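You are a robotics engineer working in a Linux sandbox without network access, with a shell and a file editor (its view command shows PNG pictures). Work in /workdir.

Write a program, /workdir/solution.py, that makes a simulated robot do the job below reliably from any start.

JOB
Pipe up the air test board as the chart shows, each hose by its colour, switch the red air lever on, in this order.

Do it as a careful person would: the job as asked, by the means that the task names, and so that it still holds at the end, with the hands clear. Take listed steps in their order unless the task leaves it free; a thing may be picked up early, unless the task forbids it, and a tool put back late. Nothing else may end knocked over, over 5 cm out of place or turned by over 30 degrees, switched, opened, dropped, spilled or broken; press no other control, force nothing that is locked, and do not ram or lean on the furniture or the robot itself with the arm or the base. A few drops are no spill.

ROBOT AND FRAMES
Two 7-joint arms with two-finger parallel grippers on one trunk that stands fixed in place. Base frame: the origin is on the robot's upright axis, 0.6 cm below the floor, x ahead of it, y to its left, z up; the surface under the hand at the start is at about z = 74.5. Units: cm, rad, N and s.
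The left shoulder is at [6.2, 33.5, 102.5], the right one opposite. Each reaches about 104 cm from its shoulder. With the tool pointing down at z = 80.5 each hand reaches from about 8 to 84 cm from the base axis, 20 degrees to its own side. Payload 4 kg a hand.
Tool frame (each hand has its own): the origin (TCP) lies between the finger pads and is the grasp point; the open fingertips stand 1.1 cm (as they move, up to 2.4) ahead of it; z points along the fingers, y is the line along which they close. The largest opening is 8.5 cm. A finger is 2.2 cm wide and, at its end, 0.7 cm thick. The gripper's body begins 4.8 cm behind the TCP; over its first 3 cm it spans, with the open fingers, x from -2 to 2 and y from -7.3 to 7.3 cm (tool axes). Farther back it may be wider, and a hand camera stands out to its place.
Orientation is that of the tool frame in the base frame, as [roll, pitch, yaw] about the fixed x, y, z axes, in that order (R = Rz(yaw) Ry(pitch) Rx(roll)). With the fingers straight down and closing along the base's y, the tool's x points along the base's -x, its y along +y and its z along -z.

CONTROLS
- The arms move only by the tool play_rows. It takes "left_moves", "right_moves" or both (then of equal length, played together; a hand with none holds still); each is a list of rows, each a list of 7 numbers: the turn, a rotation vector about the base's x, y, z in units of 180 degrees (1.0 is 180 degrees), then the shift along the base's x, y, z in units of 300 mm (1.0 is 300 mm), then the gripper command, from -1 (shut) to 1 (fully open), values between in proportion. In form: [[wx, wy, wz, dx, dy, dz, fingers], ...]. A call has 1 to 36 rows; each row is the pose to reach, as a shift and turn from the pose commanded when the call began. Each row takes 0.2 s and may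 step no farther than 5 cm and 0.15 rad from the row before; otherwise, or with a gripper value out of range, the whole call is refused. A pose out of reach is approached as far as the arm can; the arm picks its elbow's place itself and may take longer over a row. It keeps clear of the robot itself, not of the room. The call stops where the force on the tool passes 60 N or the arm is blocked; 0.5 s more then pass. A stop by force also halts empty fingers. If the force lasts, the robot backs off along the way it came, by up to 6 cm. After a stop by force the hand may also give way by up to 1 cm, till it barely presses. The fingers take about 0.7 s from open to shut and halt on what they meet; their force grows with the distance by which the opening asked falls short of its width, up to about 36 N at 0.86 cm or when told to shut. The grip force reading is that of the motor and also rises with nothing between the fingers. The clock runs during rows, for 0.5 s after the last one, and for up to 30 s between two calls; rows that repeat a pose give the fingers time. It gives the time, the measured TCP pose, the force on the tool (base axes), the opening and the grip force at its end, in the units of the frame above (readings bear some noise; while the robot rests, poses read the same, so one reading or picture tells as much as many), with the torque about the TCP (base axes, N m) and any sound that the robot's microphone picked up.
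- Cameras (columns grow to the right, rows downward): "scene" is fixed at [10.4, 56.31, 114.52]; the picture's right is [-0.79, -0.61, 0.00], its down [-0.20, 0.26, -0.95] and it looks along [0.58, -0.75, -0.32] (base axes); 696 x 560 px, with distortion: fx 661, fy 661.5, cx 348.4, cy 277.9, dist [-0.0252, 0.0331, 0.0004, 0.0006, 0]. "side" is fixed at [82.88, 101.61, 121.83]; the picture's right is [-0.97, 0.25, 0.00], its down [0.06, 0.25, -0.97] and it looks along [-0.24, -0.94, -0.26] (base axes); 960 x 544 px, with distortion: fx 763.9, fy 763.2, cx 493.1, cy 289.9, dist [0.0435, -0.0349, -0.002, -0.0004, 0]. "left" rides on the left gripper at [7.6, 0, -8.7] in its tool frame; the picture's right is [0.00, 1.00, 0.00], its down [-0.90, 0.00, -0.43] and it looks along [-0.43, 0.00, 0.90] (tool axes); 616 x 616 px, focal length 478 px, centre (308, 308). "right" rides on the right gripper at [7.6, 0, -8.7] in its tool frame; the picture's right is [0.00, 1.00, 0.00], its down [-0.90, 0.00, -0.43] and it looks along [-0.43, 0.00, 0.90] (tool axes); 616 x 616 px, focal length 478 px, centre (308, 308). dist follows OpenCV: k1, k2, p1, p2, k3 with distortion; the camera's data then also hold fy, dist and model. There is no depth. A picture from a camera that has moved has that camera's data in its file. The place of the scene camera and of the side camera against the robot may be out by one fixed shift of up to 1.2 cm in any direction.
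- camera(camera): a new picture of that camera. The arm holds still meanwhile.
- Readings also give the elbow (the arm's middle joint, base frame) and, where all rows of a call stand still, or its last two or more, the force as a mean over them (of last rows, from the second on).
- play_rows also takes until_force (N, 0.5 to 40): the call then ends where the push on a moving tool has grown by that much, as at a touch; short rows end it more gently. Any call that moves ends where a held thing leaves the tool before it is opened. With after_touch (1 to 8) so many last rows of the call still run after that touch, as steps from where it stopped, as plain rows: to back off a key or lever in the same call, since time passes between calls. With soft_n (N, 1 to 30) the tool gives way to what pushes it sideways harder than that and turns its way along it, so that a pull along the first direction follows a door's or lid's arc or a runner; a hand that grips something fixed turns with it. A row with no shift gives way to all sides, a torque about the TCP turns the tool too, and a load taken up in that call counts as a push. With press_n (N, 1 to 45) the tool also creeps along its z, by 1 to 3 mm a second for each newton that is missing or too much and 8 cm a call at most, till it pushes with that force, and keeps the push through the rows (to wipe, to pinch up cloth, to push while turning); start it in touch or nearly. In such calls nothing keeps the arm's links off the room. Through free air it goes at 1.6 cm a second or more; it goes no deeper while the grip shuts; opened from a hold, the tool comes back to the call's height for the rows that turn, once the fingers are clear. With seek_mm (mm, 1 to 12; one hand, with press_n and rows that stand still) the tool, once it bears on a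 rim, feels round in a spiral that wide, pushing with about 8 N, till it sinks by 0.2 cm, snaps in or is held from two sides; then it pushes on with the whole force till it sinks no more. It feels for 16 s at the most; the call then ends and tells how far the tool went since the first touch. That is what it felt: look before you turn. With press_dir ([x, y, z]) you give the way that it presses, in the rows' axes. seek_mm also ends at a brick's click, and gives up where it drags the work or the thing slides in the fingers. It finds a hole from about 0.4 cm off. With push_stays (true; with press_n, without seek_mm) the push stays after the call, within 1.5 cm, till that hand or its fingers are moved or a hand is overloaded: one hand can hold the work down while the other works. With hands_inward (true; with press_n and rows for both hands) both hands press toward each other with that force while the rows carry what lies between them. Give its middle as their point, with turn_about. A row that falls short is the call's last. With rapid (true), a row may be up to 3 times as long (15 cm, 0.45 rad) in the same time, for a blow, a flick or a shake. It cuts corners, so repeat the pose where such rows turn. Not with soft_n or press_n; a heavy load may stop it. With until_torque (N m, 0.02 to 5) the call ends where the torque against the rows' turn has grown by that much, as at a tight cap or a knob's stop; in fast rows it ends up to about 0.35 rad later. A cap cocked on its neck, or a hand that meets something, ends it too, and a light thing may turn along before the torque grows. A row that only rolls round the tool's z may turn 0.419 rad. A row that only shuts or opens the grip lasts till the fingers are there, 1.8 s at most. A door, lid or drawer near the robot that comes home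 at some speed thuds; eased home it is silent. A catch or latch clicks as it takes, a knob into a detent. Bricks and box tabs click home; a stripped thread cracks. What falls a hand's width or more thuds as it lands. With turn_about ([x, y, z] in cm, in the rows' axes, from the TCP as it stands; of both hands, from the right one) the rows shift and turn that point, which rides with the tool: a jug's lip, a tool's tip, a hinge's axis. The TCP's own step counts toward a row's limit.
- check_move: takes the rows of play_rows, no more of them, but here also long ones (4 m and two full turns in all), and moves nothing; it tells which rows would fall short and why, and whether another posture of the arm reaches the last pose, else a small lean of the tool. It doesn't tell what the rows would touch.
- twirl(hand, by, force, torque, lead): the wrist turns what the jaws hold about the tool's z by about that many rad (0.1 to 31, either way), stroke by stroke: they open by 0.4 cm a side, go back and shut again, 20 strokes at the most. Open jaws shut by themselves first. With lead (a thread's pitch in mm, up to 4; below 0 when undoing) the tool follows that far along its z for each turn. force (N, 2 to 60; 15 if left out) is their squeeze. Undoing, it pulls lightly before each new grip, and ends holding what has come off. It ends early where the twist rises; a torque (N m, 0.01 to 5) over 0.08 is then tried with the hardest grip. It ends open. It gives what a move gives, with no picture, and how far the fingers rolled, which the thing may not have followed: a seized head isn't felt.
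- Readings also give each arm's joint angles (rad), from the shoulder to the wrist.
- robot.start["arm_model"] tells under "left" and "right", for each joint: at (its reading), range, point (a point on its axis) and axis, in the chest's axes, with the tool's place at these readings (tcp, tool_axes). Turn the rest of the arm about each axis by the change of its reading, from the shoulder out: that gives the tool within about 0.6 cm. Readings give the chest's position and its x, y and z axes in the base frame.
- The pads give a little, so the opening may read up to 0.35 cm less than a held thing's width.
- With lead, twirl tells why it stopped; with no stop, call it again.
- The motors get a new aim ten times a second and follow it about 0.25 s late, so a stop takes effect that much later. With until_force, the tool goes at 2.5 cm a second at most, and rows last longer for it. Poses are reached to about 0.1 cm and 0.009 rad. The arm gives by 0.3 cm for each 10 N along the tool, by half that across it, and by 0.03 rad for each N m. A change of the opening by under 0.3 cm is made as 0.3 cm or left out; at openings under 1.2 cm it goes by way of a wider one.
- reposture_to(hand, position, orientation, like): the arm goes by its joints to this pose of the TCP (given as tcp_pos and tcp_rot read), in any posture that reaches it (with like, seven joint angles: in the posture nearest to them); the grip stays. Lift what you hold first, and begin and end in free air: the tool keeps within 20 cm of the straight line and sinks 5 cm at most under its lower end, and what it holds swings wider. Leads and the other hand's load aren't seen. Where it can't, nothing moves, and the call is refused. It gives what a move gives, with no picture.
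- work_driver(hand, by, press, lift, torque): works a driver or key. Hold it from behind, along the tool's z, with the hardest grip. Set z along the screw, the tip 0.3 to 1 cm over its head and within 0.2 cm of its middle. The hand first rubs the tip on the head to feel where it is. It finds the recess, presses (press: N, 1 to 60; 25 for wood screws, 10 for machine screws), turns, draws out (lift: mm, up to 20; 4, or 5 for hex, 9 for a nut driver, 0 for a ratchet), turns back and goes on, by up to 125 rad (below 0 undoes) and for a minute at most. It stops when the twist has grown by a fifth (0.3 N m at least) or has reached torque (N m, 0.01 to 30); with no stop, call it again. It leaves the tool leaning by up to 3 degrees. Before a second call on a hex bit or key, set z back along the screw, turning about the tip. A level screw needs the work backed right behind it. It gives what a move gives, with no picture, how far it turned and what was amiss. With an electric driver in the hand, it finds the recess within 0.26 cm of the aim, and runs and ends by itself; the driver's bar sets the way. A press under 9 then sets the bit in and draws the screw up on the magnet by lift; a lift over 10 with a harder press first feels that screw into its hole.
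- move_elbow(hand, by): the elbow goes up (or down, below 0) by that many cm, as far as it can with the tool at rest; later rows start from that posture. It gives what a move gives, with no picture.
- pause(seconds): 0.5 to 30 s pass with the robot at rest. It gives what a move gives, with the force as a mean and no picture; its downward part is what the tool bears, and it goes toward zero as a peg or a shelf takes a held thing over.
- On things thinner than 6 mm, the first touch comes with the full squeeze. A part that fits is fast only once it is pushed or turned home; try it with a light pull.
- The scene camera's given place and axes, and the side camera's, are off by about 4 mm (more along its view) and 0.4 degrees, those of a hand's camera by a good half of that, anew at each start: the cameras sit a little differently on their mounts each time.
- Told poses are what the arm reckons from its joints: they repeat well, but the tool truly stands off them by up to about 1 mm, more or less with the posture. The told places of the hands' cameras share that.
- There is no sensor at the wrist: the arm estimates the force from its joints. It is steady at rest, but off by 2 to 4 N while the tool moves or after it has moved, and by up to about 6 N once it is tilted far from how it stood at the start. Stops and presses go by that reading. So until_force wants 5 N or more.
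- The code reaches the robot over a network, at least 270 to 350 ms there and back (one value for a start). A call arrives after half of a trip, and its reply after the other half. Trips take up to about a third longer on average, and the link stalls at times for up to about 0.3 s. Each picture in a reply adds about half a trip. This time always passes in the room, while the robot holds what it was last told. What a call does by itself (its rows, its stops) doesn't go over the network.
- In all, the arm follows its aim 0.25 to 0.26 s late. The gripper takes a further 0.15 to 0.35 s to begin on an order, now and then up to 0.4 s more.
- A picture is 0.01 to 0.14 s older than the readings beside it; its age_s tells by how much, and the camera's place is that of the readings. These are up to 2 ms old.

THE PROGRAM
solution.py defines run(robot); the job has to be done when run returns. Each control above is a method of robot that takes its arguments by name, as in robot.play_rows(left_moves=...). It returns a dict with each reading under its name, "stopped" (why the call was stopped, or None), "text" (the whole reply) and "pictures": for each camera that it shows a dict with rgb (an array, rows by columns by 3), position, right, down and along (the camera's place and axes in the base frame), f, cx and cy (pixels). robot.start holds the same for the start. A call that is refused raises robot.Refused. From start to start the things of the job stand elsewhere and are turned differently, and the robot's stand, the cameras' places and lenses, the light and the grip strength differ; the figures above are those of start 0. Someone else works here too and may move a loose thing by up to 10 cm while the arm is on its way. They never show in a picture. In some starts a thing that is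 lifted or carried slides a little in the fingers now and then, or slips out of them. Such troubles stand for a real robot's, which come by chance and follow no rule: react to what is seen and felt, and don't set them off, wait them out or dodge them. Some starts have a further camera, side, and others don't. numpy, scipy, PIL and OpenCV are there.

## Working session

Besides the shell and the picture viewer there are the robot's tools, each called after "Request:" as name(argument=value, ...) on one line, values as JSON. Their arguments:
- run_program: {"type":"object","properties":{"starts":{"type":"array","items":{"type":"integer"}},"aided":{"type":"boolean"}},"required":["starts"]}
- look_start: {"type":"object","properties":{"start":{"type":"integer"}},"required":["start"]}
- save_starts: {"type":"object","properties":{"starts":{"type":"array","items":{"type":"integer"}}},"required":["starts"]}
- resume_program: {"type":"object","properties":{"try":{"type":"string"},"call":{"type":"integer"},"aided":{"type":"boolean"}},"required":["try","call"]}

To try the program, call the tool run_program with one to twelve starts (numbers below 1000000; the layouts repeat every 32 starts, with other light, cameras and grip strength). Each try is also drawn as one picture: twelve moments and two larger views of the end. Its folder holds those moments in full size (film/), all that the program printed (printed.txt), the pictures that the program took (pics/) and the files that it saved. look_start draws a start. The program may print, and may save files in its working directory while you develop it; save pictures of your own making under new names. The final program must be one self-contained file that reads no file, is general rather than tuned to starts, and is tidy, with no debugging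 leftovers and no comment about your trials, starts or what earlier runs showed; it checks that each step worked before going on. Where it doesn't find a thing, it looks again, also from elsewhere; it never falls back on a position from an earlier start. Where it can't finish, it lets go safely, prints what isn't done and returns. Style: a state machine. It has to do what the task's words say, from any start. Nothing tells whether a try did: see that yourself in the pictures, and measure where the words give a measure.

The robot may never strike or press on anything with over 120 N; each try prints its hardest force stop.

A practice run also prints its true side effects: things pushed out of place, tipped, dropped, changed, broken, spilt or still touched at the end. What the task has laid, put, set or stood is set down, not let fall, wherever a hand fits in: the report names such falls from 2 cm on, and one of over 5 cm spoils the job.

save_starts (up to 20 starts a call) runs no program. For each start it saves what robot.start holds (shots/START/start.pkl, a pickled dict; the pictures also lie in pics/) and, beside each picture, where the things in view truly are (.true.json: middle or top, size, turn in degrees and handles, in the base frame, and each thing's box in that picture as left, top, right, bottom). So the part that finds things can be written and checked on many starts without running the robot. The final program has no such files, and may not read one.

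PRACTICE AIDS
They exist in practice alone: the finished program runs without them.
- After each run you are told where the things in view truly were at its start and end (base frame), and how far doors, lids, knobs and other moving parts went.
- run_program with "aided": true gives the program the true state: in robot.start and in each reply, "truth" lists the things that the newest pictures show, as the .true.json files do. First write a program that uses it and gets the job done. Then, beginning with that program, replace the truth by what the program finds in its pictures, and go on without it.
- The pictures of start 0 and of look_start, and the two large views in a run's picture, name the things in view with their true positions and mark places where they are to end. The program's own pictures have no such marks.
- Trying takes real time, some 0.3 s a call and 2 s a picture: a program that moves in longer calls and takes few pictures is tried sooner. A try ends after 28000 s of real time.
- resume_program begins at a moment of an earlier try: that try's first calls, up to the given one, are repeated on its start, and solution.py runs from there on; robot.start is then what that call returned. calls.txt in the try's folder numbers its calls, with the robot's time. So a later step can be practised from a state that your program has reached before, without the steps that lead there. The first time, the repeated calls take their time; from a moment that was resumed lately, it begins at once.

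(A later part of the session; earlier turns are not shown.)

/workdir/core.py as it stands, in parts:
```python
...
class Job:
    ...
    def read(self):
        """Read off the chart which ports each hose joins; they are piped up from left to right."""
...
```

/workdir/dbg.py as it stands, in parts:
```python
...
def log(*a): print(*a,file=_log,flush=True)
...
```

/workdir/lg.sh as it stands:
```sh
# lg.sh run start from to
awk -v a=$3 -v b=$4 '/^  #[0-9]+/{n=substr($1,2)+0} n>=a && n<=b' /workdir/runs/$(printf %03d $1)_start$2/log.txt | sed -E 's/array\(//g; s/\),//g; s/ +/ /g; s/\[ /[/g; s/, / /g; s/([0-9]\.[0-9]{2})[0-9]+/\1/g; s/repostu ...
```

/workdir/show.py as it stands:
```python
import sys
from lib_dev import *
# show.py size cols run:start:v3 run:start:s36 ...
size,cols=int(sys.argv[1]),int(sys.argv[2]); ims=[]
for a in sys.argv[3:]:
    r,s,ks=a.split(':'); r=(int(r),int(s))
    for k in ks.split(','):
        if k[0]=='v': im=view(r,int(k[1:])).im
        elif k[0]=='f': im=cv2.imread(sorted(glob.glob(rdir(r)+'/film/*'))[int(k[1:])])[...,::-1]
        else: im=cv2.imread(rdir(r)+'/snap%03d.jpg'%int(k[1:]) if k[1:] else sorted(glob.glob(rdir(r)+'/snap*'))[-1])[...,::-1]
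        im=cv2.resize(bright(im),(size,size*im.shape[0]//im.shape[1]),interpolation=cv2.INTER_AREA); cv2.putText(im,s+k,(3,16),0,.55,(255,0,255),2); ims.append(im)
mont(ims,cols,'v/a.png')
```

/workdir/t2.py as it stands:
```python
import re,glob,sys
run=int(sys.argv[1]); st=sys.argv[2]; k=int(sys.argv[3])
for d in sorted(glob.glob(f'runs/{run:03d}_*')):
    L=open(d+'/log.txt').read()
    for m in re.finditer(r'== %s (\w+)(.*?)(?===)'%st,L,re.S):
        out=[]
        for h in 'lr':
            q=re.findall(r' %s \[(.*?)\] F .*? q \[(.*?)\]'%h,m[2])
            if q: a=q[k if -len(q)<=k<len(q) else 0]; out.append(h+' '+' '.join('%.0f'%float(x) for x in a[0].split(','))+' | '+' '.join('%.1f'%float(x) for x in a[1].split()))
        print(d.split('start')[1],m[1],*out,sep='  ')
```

```bash
cd /workdir
sh lg.sh 13 1 272 278; sh lg.sh 13 1 308 314 330|grep -v fit_; echo; sh lg.sh 13 2 22 29;  sh lg.sh 13 2 211 217 330; echo; sh lg.sh 13 3 20 39|grep -E "HELD|find_|fit_plug 2";echo; sh lg.sh 13 5 156 183 130
```

```text
 #272 repo t581 l [43.96 42.01 106.52] F [1.8 1.1 0.7] op 2.64 q [-0.29 0.05 0.09 1.78 -0.2 1.12 0.8 ] 
 #273 repo t584 r [43.97 -36.95 106.14] F [-2.1 -1.3 0.7] op 2.6 q [-0.11 -0.12 -0.01 2.02 0. 0.79 -0.01] 
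 #274 view 51 right
 fit_plug 1 [42.78 -23.12 75.27] [-1. 0.01 0.02] 0.36 err [2.18 0.48 -0.03]
 fit_plug 1 [47.03 -27.79 75.27] [-0.83 0.55 -0.03] 0.41 err [4.73 1.11 -0.03]
== pick red (next call 275)
 #275 repo t587 r [43.3 -23.09 92.14] F [-1.6 -0.7 0.8] op 2.6 q [0.23 0.33 -0.04 1.9 0.01 0.91 -0.28] 
 #276 play t588 r [43.3 -23.12 92.14] F [-1.2 -0.8 0.8] op 2.87 q [0.23 0.33 -0.04 1.9 0.01 0.91 -0.27] 
 #277 play t590 r [43.21 -23.16 82.12] F [-0.5 0.8 -0.4] op 2.87 q [0.23 0.52 -0.03 2.03 0.02 0.6 -0.28] 
 #278 view 52 right
 fit_plug 2 [43.07 -23.22 75.55] [-0.99 0.01 0.12] 0.34 err [2.47 0.38 0.25]
!! SETBACK the plug is not where it was seen
== regain red (next call 280)
 #308 repo t654 l [41.09 -23.33 92.11] F [1.1 2.5 0.8] op 2.64 q [1.02 0.98 0.03 0.68 -0.02 1.48 -1.35] 
 #309 play t655 l [41.11 -23.31 92.16] F [1.1 2.5 0.9] op 2.64 q [1.02 0.98 0.03 0.68 -0.02 1.48 -1.35] 
 #310 play t657 l [41.09 -23.25 82.26] F [0.4 0.5 2.1] op 2.64 q [1.02 1.05 0.03 0.85 -0.03 1.24 -1.34] 
 #311 view 61 left
 #312 play t660 l [40.89 -23.5 77.02] F [-0.2 2.6 3.6] op 2.64 q [1.02 1.12 0.02 0.88 -0.02 1.15 -1.31] 
 #313 play t662 l [40.89 -23.5 77.07] F [-0.6 2.6 5.0] op 1.36 q [1.02 1.11 0.02 0.88 -0.02 1.15 -1.31] 
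 #314 play t670 l [38.44 -23.34 106.21] F [0.1 0.5 -0.3] op 1.36 q [1.05 1.09 -1.42 0.03 1.41 2.04 -1.38] {'left hand out of reach approached as far as the arm can': 'row 16 (row 16: joint 4 6 at its end (1 is at the shoulder); short by 1.1 cm and 0.01 rad)'}
 HELD left [0.25 -0.02 -0.2 ] tilt true 90 est 89
!! SETBACK the left hand fell short of its aim

 #22 repo t68 l [52.8 6.56 90.79] F [0.0 -0.5 1.1] op 8.5 q [0.53 0.66 0.04 1.38 -0.02 1.11 -0.57] 
 #23 play t70 l [52.85 6.59 90.83] F [-0.1 -0.9 1.7] op 2.83 q [0.53 0.66 0.04 1.38 -0.02 1.11 -0.57] 
 #24 play t72 l [52.86 6.61 80.78] F [0.3 -0.6 0.2] op 2.83 q [0.53 0.79 0.03 1.49 -0.03 0.86 -0.56] 
 #25 view 9 left
 fit_plug 2 [52.44 6.67 73.96] [-0.99 -0.08 -0.12] 0.9 err [0.04 0.07 0.06]
 #26 play t75 l [52.98 6.73 75.96] F [-1.1 0.0 2.2] op 2.83 q [0.53 0.87 0.03 1.51 -0.04 0.76 -0.56] 
 #27 play t77 l [52.97 6.74 75.96] F [-1.2 0.0 2.3] op 1.44 q [0.53 0.87 0.03 1.51 -0.04 0.76 -0.56] 
 #28 play t80 l [51.14 6.74 93.28] F [-1.8 -0.1 0.0] op 0.0 q [0.55 0.6 0.04 1.4 -0.02 1.15 -0.59] {'stopped': 'stopped in row 10 (left hand): the held thing left the tool; the commanded pos
 HELD left [1.12 1.63 17.22] tilt true 75 est 83
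!! SETBACK a move was stopped (stopped in row 10 (left hand): the held thing left the tool; the commanded pose is now the measured one)
== regain yellow (next call 30)
 #211 repo t454 l [52.15 19.1 104.79] F [0.2 -1.2 1.0] op 2.55 q [0.33 0.13 0.04 1.81 -0.02 0.75 0.03] 
 #212 view 38 left
 fit_plug 1 [56.69 36.39 73.93] [-0.9 0.42 -0.08] 0.62 err [-1.31 0.69 -0.27]
 fit_plug 1 [58.13 38.37 73.92] [0.93 0.33 0.14] 0.76 err [0.03 0.07 -0.18]
 fit_plug 1 [54.82 36.77 73.92] [-0.99 0.12 0.01] 0.19 err [-3.18 1.07 -0.28]
== pick green (next call 213)
 #213 repo t464 l [57.62 38.15 90.82] F [-0.2 -2.5 0.8] op 2.55 q [-0.24 0.63 -0.23 1.45 0.15 1.07 2.77] 
 #214 play t465 l [57.62 38.15 90.83] F [-0.7 -1.7 0.3] op 2.83 q [-0.24 0.63 -0.23 1.45 0.15 1.07 2.78] 
 #215 play t467 l [57.68 38.26 80.85] F [2.2 1.3 2.6] op 2.83 q [-0.22 0.77 -0.19 1.55 0.18 0.84 2.75] 
 #216 view 39 left
 fit_plug 2 [58.1 38.28 74.04] [0.93 0.36 0.06] 0.76 err [0. -0.02 -0.06]
 #217 play t470 l [58.11 38.12 76.63] F [3.7 -0.8 10.3] op 2.97 q [-0.21 0.84 -0.18 1.57 0.2 0.74 2.73] 
!! SETBACK the left hand fell short of its aim

 fit_plug 2 [44.08 9.15 75.36] [-0.91 -0.41 -0.06] 0.93 err [0.08 -0.15 0.06]
 HELD left [-0.02 -0.02 0.05] tilt true 90 est 86
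 find_free_plug in tool [3. -2. 4.1] [0.57 0.82 -0.03] bend 90 err [2.03 -3.54 -2.13] exp err [-1.8 2.3 3.97]

 #156 play t352 l [56.81 1.35 86.79] F [1.4 0.6 -3.6] op 1.44 q [0.79 0.74 -0.04 2.13 -0.79 -0.81 0.26] 
 #156 play t352 r [72.82 -5.6 86.65] F [1.2 0.2 -1.3] op 1.36 q [0.1 1. 0.09 1.35 -1.43 0.96 2.16] 
== plug_in blue (next call 157)
 #157 play t354 l [56.74 1.24 83.2] F [1.5 0.2 -1.5] op 1.44 q [0.78 0.84 -0.05 2.13 -0.73 -0.89 0.18] 
 #157 play t354 r [72.88 -5.61 83.3] F [1.2 -0.5 -0.4] op 1.36 q [0.1 1.06 0.1 1.34 -1.48 0.96 2.23] 
 #158 play t356 l [56.7 1.27 82.45] F [-0.1 2.7 3.2] op 1.44 q [0.77 0.86 -0.07 2.13 -0.72 -0.92 0.17] 
 #159 play t357 l [56.7 1.25 82.26] F [1.5 1.8 6.1] op 1.44 q [0.76 0.87 -0.07 2.13 -0.72 -0.93 0.16] 
 #160 play t358 l [56.69 1.3 81.92] F [0.4 1.4 8.6] op 1.44 q [0.76 0.88 -0.07 2.13 -0.71 -0.93 0.16] 
 #161 play t360 l [56.68 1.31 81.84] F [-0.6 1.2 12.6] op 1.44 q [0.76 0.88 -0.07 2.13 -0.7 -0.94 0.15] 
 #162 play t361 l [56.68 1.29 81.77] F [-2.1 3.3 16.7] op 1.44 q [0.76 0.88 -0.07 2.12 -0.71 -0.94 0.15] 
 #163 play t363 l [56.69 1.3 81.6] F [-1.8 1.1 19.1] op 1.44 q [0.76 0.89 -0.07 2.13 -0.7 -0.94 0.14] 
 #164 play t364 l [56.71 1.3 81.34] F [0.6 1.4 20.3] op 1.44 q [0.77 0.89 -0.07 2.12 -0.71 -0.94 0.15] {'heard': 'snap'}
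 #165 play t366 l [56.66 1.29 81.27] F [2.1 1.8 1.2] op 1.44 q [0.77 0.89 -0.07 2.12 -0.71 -0.94 0.14] 
 #166 play t367 r [72.9 -5.52 82.55] F [-0.1 1.0 1.5] op 1.36 q [0.1 1.07 0.09 1.34 -1.48 0.95 2.25] 
 #167 play t369 r [72.92 -5.5 82.42] F [-1.2 -0.4 5.1] op 1.36 q [0.1 1.07 0.09 1.34 -1.48 0.95 2.25] 
 #168 play t370 r [72.9 -5.49 82.34] F [-1.4 -0.7 8.6] op 1.36 q [0.1 1.07 0.09 1.35 -1.49 0.94 2.26] 
 #169 play t372 r [72.87 -5.5 82.04] F [0.1 -0.7 8.9] op 1.36 q [0.1 1.07 0.08 1.35 -1.5 0.94 2.27] 
 #170 play t373 r [72.88 -5.5 81.97] F [-2.3 -0.6 12.9] op 1.36 q [0.1 1.08 0.08 1.34 -1.49 0.94 2.26] 
 #171 play t374 r [72.86 -5.51 81.96] F [-2.8 -1.2 18.0] op 1.36 q [0.09 1.08 0.08 1.34 -1.49 0.94 2.27] 
 #172 play t376 r [72.86 -5.51 81.95] F [-2.4 -1.1 21.0] op 1.36 q [0.09 1.08 0.08 1.34 -1.49 0.95 2.27] 
 #173 play t377 r [72.86 -5.52 81.93] F [-0.8 -1.7 25.4] op 1.36 q [0.09 1.08 0.08 1.34 -1.49 0.95 2.27] 
 #174 play t379 r [72.88 -5.55 81.89] F [-2.3 -2.1 30.1] op 1.36 q [0.09 1.09 0.08 1.34 -1.49 0.95 2.26] 
 #175 play t380 r [72.87 -5.56 81.87] F [-0.9 -1.7 33.4] op 1.36 q [0.09 1.09 0.07 1.34 -1.49 0.95 2.27] 
 #176 play t382 r [72.86 -5.55 81.86] F [-1.3 -2.6 38.5] op 1.36 q [0.09 1.09 0.07 1.34 -1.49 0.95 2.27] 
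 #177 play t384 r [72.87 -5.55 81.85] F [-1.9 -1.4 2.2] op 1.36 q [0.09 1.08 0.07 1.34 -1.49 0.94 2.27] {'stopped': 'stopped in ro
 #178 play t384 r [72.87 -5.55 81.85] F [-2.5 -1.8 3.9] op 1.36 q [0.09 1.08 0.07 1.34 -1.48 0.94 2.27] {'stops so far': 1}
!! SETBACK the plug did not go home in port R1
== regain blue (next call 180)
 #181 play t390 l [56.76 1.28 102.23] F [2.5 0.1 -2.5] op 1.44 q [0.9 0.37 0.1 2.02 -1.3 -0.51 0.86] {'heard': 'pop' 'stops so far
 #181 play t390 r [72.9 -5.52 102.05] F [0.9 0.9 -2.3] op 1.4 q [0.13 0.78 0.15 1.25 -1.26 1.07 1.82] {'heard': 'pop' 'stops so fa
== line_up blue (next call 182)
 #182 play t394 l [35.65 -0.57 95.84] F [2.0 -0.4 -2.3] op 1.44 q [1.3 0.38 -0.13 2.38 -1.42 -0.94 0.46] {'stops so far': 1}
 #182 play t394 r [45.34 -4.21 95.96] F [1.0 -1.3 -2.4] op 1.36 q [0.1 0.54 0.05 2. -1.28 1.09 2.45] {'stops so far': 1}
== carry blue (next call 183)
 #183 play t397 l [45.12 -7.47 88.11] F [1.4 0.1 -3.1] op 1.44 q [1.18 0.71 -0.03 2.09 -1.25 -0.87 0.4 ] {'stopped': 'stopped in r
 #183 play t397 r [55.69 -13.35 88.05] F [1.2 -0.8 -1.1] op 0.0 q [-0.04 0.74 0.11 1.99 -1.55 1.03 2.63] {'stopped': 'stopped in r
 HELD right [-3.46 -3.54 5.78] tilt true 10 est 0
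!! SETBACK a move was stopped (stopped in row 14 (right hand): the held thing left the tool; the commanded pose is now the measure
== regain blue (next call 185)
 HELD right [-3.63 -5.37 5.95] tilt true 18 est 0
```

```bash
cd /workdir && sh lg.sh 13 5 177 177 600; sh lg.sh 13 5 120 156 150 | grep -E "HELD|fit_plug 2|op 1.[34].*" | awk '/HELD|fit/||NR%4==0' | cut -c1-100; python3 show.py 450 4 13:1:v51,v52 13:2:v38,v39 13:3:s,s40 13:5:s179 13:2:s29
```

```text
 #177 play t384 r [72.87 -5.55 81.85] F [-1.9 -1.4 2.2] op 1.36 q [0.09 1.08 0.07 1.34 -1.49 0.94 2.27] {'stopped': 'stopped in row 3 (right hand): the arm was blocked; the commanded pose is now the measured one' 'stops so far': 1 'stopped in row 3 (right hand)': 'the arm was blocked; the commanded pose is now the measured one'}
 fit_plug 2 [41.26 -2.14 89.17] [-0.16 0.42 -0.89] 0.88 err [0.06 -0.04 0.07]
 #129 play t290 l [28.81 4.99 104.33] F [-0.4 -0.9 0.4] op 1.36 q [0.73 0.14 -0.18 1.72 0.03 1.28 -0
 HELD right [-0.08 0.01 0.03] tilt true 1 est 0
 #134 repo t303 r [41.5 -9.13 108.0] F [1.8 0.6 0.0] op 1.36 q [0.64 -0.19 -0.04 2.33 0.95 0.16 -0.7
 #144 play t328 r [42.79 -22.73 107.21] F [0.7 0.3 -0.5] op 1.36 q [0.35 0.17 0.1 1.58 -0.02 1.38 0.
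 fit_plug 2 [41.03 -17.82 96.7 ] [-0.19 -0.58 -0.79] 0.93 err [0.03 0.08 -0. ]
 #155 play t347 l [35.66 -16.62 95.88] F [1.6 -0.8 -2.0] op 1.48 q [1.29 0.62 -0.26 1.87 -1.63 -1.04
 HELD left [-0.05 0.04 0.08] tilt true 2 est 1
 #156 play t352 r [72.82 -5.6 86.65] F [1.2 0.2 -1.3] op 1.36 q [0.1 1. 0.09 1.35 -1.43 0.96 2.16] 
```

View /workdir/v/a.png

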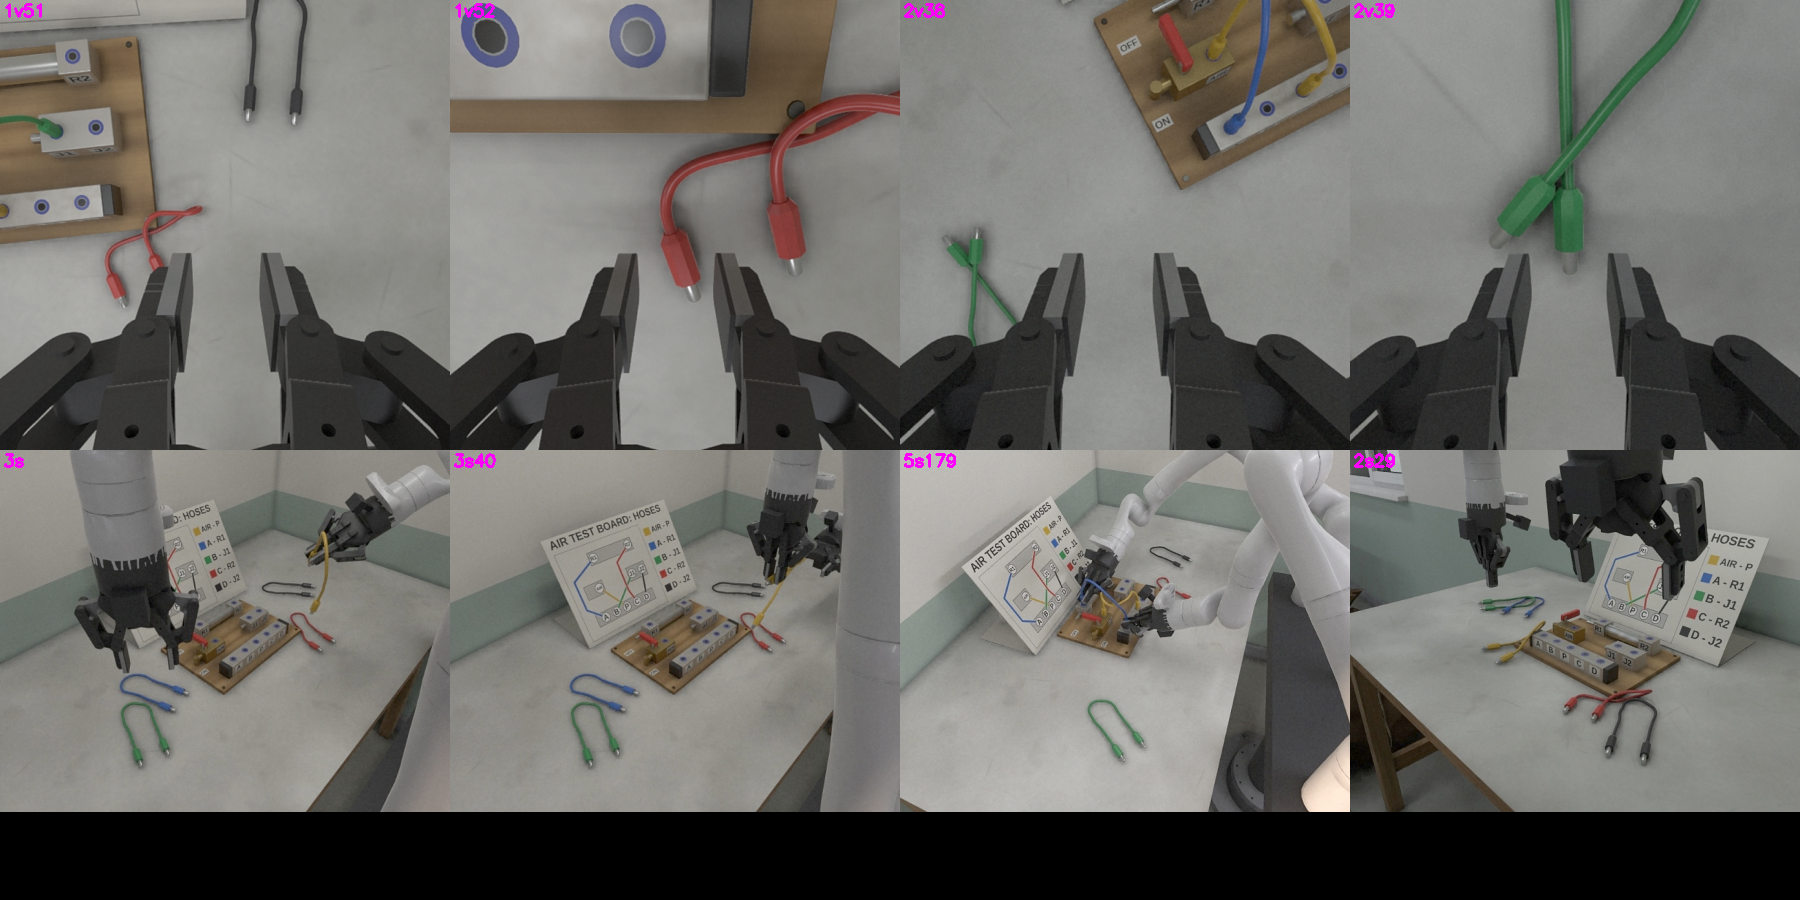

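```bash
cd /workdir && cat > t3.py <<'E'
import re,glob,sys
run=int(sys.argv[1])
for d in sorted(glob.glob(f'runs/{run:03d}_*')):
    L=open(d+'/log.txt').read()
    for m in re.finditer(r'== plug_in (\w+)(.*?)(?===|\Z)',L,re.S):
        for h in 'lr':
            q=re.findall(r' %s \[.*?, .*?, (.*?)\] F \[.*?, .*?, (.*?)\] op (\S+)(.*)'%h,m[2])
            if len(q)>1: print(d.split('start')[1],m[1],h,q[0][2],' '.join('%.2f:%.0f%s'%(float(q[0][0])-float(z),float(f)-float(q[0][1]),'*'*('snap' in r)) for z,f,o,r in q[1:-1]))
E
python3 t3.py 13
```

```text
0 yellow l 1.45 0.78:2 0.90:7 1.26:7 1.31:9 1.38:14 1.46:19 1.65:22 1.90:22*
0 yellow r 1.45 0.67:5 0.86:9 1.18:9 1.25:15 1.33:19 1.52:21 1.82:23*
0 blue l 1.45 0.75:6 0.94:6 1.24:6 1.33:10 1.44:16 1.53:18 1.78:18 1.96:22*
0 blue r 1.39 0.44:9 0.81:10 1.12:10 1.18:14 1.23:19 1.25:23 1.49:25 1.77:26*
0 green l 1.45 0.78:5 0.88:7 1.19:8 1.28:12 1.36:16 1.47:20 1.84:20*
0 green r 1.45 0.78:3 0.91:6 1.26:7 1.35:14 1.44:18 1.86:18*
1 yellow l 1.45 0.81:3 0.91:6 1.25:6 1.33:11 1.40:16 1.50:19 1.84:19*
1 yellow r 1.39 0.81:4 1.06:6 1.24:11 1.33:15 1.43:19 1.59:21 1.83:24*
1 blue l 1.48 0.79:3 0.93:5 1.31:6 1.40:12 1.45:16 1.49:21 1.96:20*
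1 blue r 1.39 0.75:4 0.87:9 1.17:8 1.28:13 1.33:17 1.40:21 1.45:25 1.44:30 1.85:28*
1 green l 1.39 0.68:2 0.86:7 1.16:10 1.27:14 1.37:18 1.74:18*
1 green r 1.48 0.81:3 0.96:9 1.31:11 1.36:15 1.46:21 1.58:24 1.93:25*
2 yellow l 1.4 0.82:4 0.89:7 1.01:10 1.32:12 1.37:19 1.41:21 1.51:24 1.52:27 1.93:26*
2 yellow r 1.4 0.85:2 1.00:8 1.30:8 1.39:13 1.46:16 1.50:20 1.50:24 1.55:27 1.58:31 1.89:30*
2 blue l 1.4 0.73:8 0.89:9 1.24:10 1.32:15 1.41:18 1.47:22 1.88:21*
2 blue r 1.47 0.85:2 0.91:6 1.00:9 1.35:10 1.40:13 1.46:17 1.52:20 1.99:20*
4 yellow l 1.4 0.85:2 0.97:6 1.07:8 1.31:8 1.39:11 1.46:14 1.48:17 1.54:21 1.60:23 1.65:25 1.83:27 2.04:30*
4 yellow r 1.44 0.95:1 1.09:7 1.18:11 1.51:13 1.56:18 1.63:22 1.69:27 2.15:28*
5 yellow l 1.44 0.84:3 0.96:7 1.26:7 1.34:13 1.42:18 1.47:21 1.67:22 1.94:24*
5 yellow r 1.44 0.82:4 0.95:8 1.24:10 1.33:14 1.42:18 1.57:19 1.90:20*
5 blue l 1.44 0.75:5 0.94:8 1.28:10 1.36:14 1.43:18 1.60:21 1.86:22*
5 blue r 1.36 0.75:2 0.88:6 0.96:9 1.26:9 1.33:13 1.34:18 1.35:21 1.37:26 1.41:30 1.43:34 1.44:39 1.45:3
7 yellow l 1.43 0.80:3 1.04:6 1.35:6 1.48:11 1.56:15 1.98:13*
7 yellow r 1.4 0.69:6 0.82:10 1.11:11 1.18:15 1.24:20 1.31:24 1.71:24*
7 blue l 1.48 0.84:3 1.03:8 1.33:8 1.46:13 1.49:18 1.95:17*
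7 blue r 1.43 0.70:4 0.82:6 1.13:8 1.18:11 1.27:14 1.33:18 1.75:17*
7 green l 1.43 0.71:4 0.92:8 1.25:7 1.35:14 1.42:16 1.60:19 1.92:20*
7 green r 1.48 0.78:4 0.89:7 1.25:8 1.30:14 1.35:20 1.43:25 1.89:23*
```

```bash
cd /workdir
cat > t4.py <<'E'
import re,glob,sys,numpy as np
run=int(sys.argv[1]); thr=float(sys.argv[2])
for d in sorted(glob.glob(f'runs/{run:03d}_*')):
    st=n=''
    for l in open(d+'/log.txt'):
        if l.startswith('=='): st=' '.join(l.split()[1:3])
        m=re.match(r'  #(\d+)',l); n=m[1] if m else n
        m=re.match(r' +HELD (\w+) \[(.*?)\] tilt true (\S+) est (\S+)',l)
        if m:
            e=np.array(m[2].split(),float)
            if np.linalg.norm(e)>thr: print(d.split('start')[1],st,'#'+n,m[1],e,m[3],m[4])
E
python3 t4.py 13 0.24; python3 show.py 400 3 13:3:v10,v11,v12;  sh lg.sh 13 3 36 39
```

```text
0 let_go blue #129 right [-0.15 -0.03  0.27] 1 0
0 line_up red #327 right [-0.08 -0.04  0.23] 27 27
1 pick red #314 left [ 0.25 -0.02 -0.2 ] 90 89
2 pick yellow #28 left [ 1.12  1.63 17.22] 75 83
2 pick yellow #45 left [-0.02  0.07  0.28] 76 70
4 hold_out blue #167 left [0.13 0.06 0.2 ] 60 57
5 carry blue #183 right [-3.46 -3.54  5.78] 10 0
5 regain blue #183 right [-3.63 -5.37  5.95] 18 0
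6 let_go yellow #48 right [-0.13  0.03  0.23] 1 0
6 carry yellow #75 right [-3.35  0.55  1.32] 9 0
7 let_go yellow #48 right [-0.24  0.06  0.34] 1 0
7 hold_out yellow #53 right [-0.15 -0.04  0.48] 13 13
7 hold_out yellow #60 right [-0.25  0.01  0.36] 59 57
7 let_go blue #127 right [-0.23 -0.01  0.25] 1 0
7 pick green #186 left [-0.01  0.01 -0.26] 93 88
7 line_up red #315 right [-0.28  0.01  0.25] 49 49
 #36 view 11 right
 #37 play t107 l [37.6 1.76 107.65] F [-2.3 0.4 -1.0] op 1.44 q [0.56 0.34 -0.31 1.37 0.11 1.45 0.71] 
 #39 view 12 right
 fit_plug 3 [42.72 -4.4 89.64] [0.15 0.54 -0.83] 0.69 err [-0.08 -0.1 -0.06]
 fit_plug 1 [42.76 -4.4 89.6 ] [0.17 0.54 -0.82] 0.95 err [-0.04 -0.1 -0.1 ]
 fit_plug 1 [43.06 -4.27 89.63] [0.25 0.55 -0.8 ] 0.95 err [0.26 0.03 -0.07]
 fit_plug 1 [42.72 -4.31 89.63] [0.14 0.55 -0.83] 0.75 err [-0.08 -0.01 -0.07]
 fit_plug 3 [39.63 -1.24 103.57] [-0.82 -0.56 0.02] 0.29 err [2.03 -3.54 -2.13]
 fit_plug 1 [50.85 -0.39 103.11] [-0.75 -0.66 0.04] 1.0 err [13.25 -2.69 -2.59]
 fit_plug 1 [46.04 6.02 103.18] [-0.98 -0.19 0.04] 0.98 err [8.44 3.72 -2.52]
 fit_plug 1 [38.85 7.53 103.14] [-0.57 -0.82 0.05] 0.98 err [1.25 5.23 -2.56]
 find_free_plug in tool [3. -2. 4.1] [0.57 0.82 -0.03] bend 90 err [2.03 -3.54 -2.13] exp err [-1.8 2.3 3.97]
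!! SETBACK the free plug cannot be got at
== regain yellow (next call 41)
```

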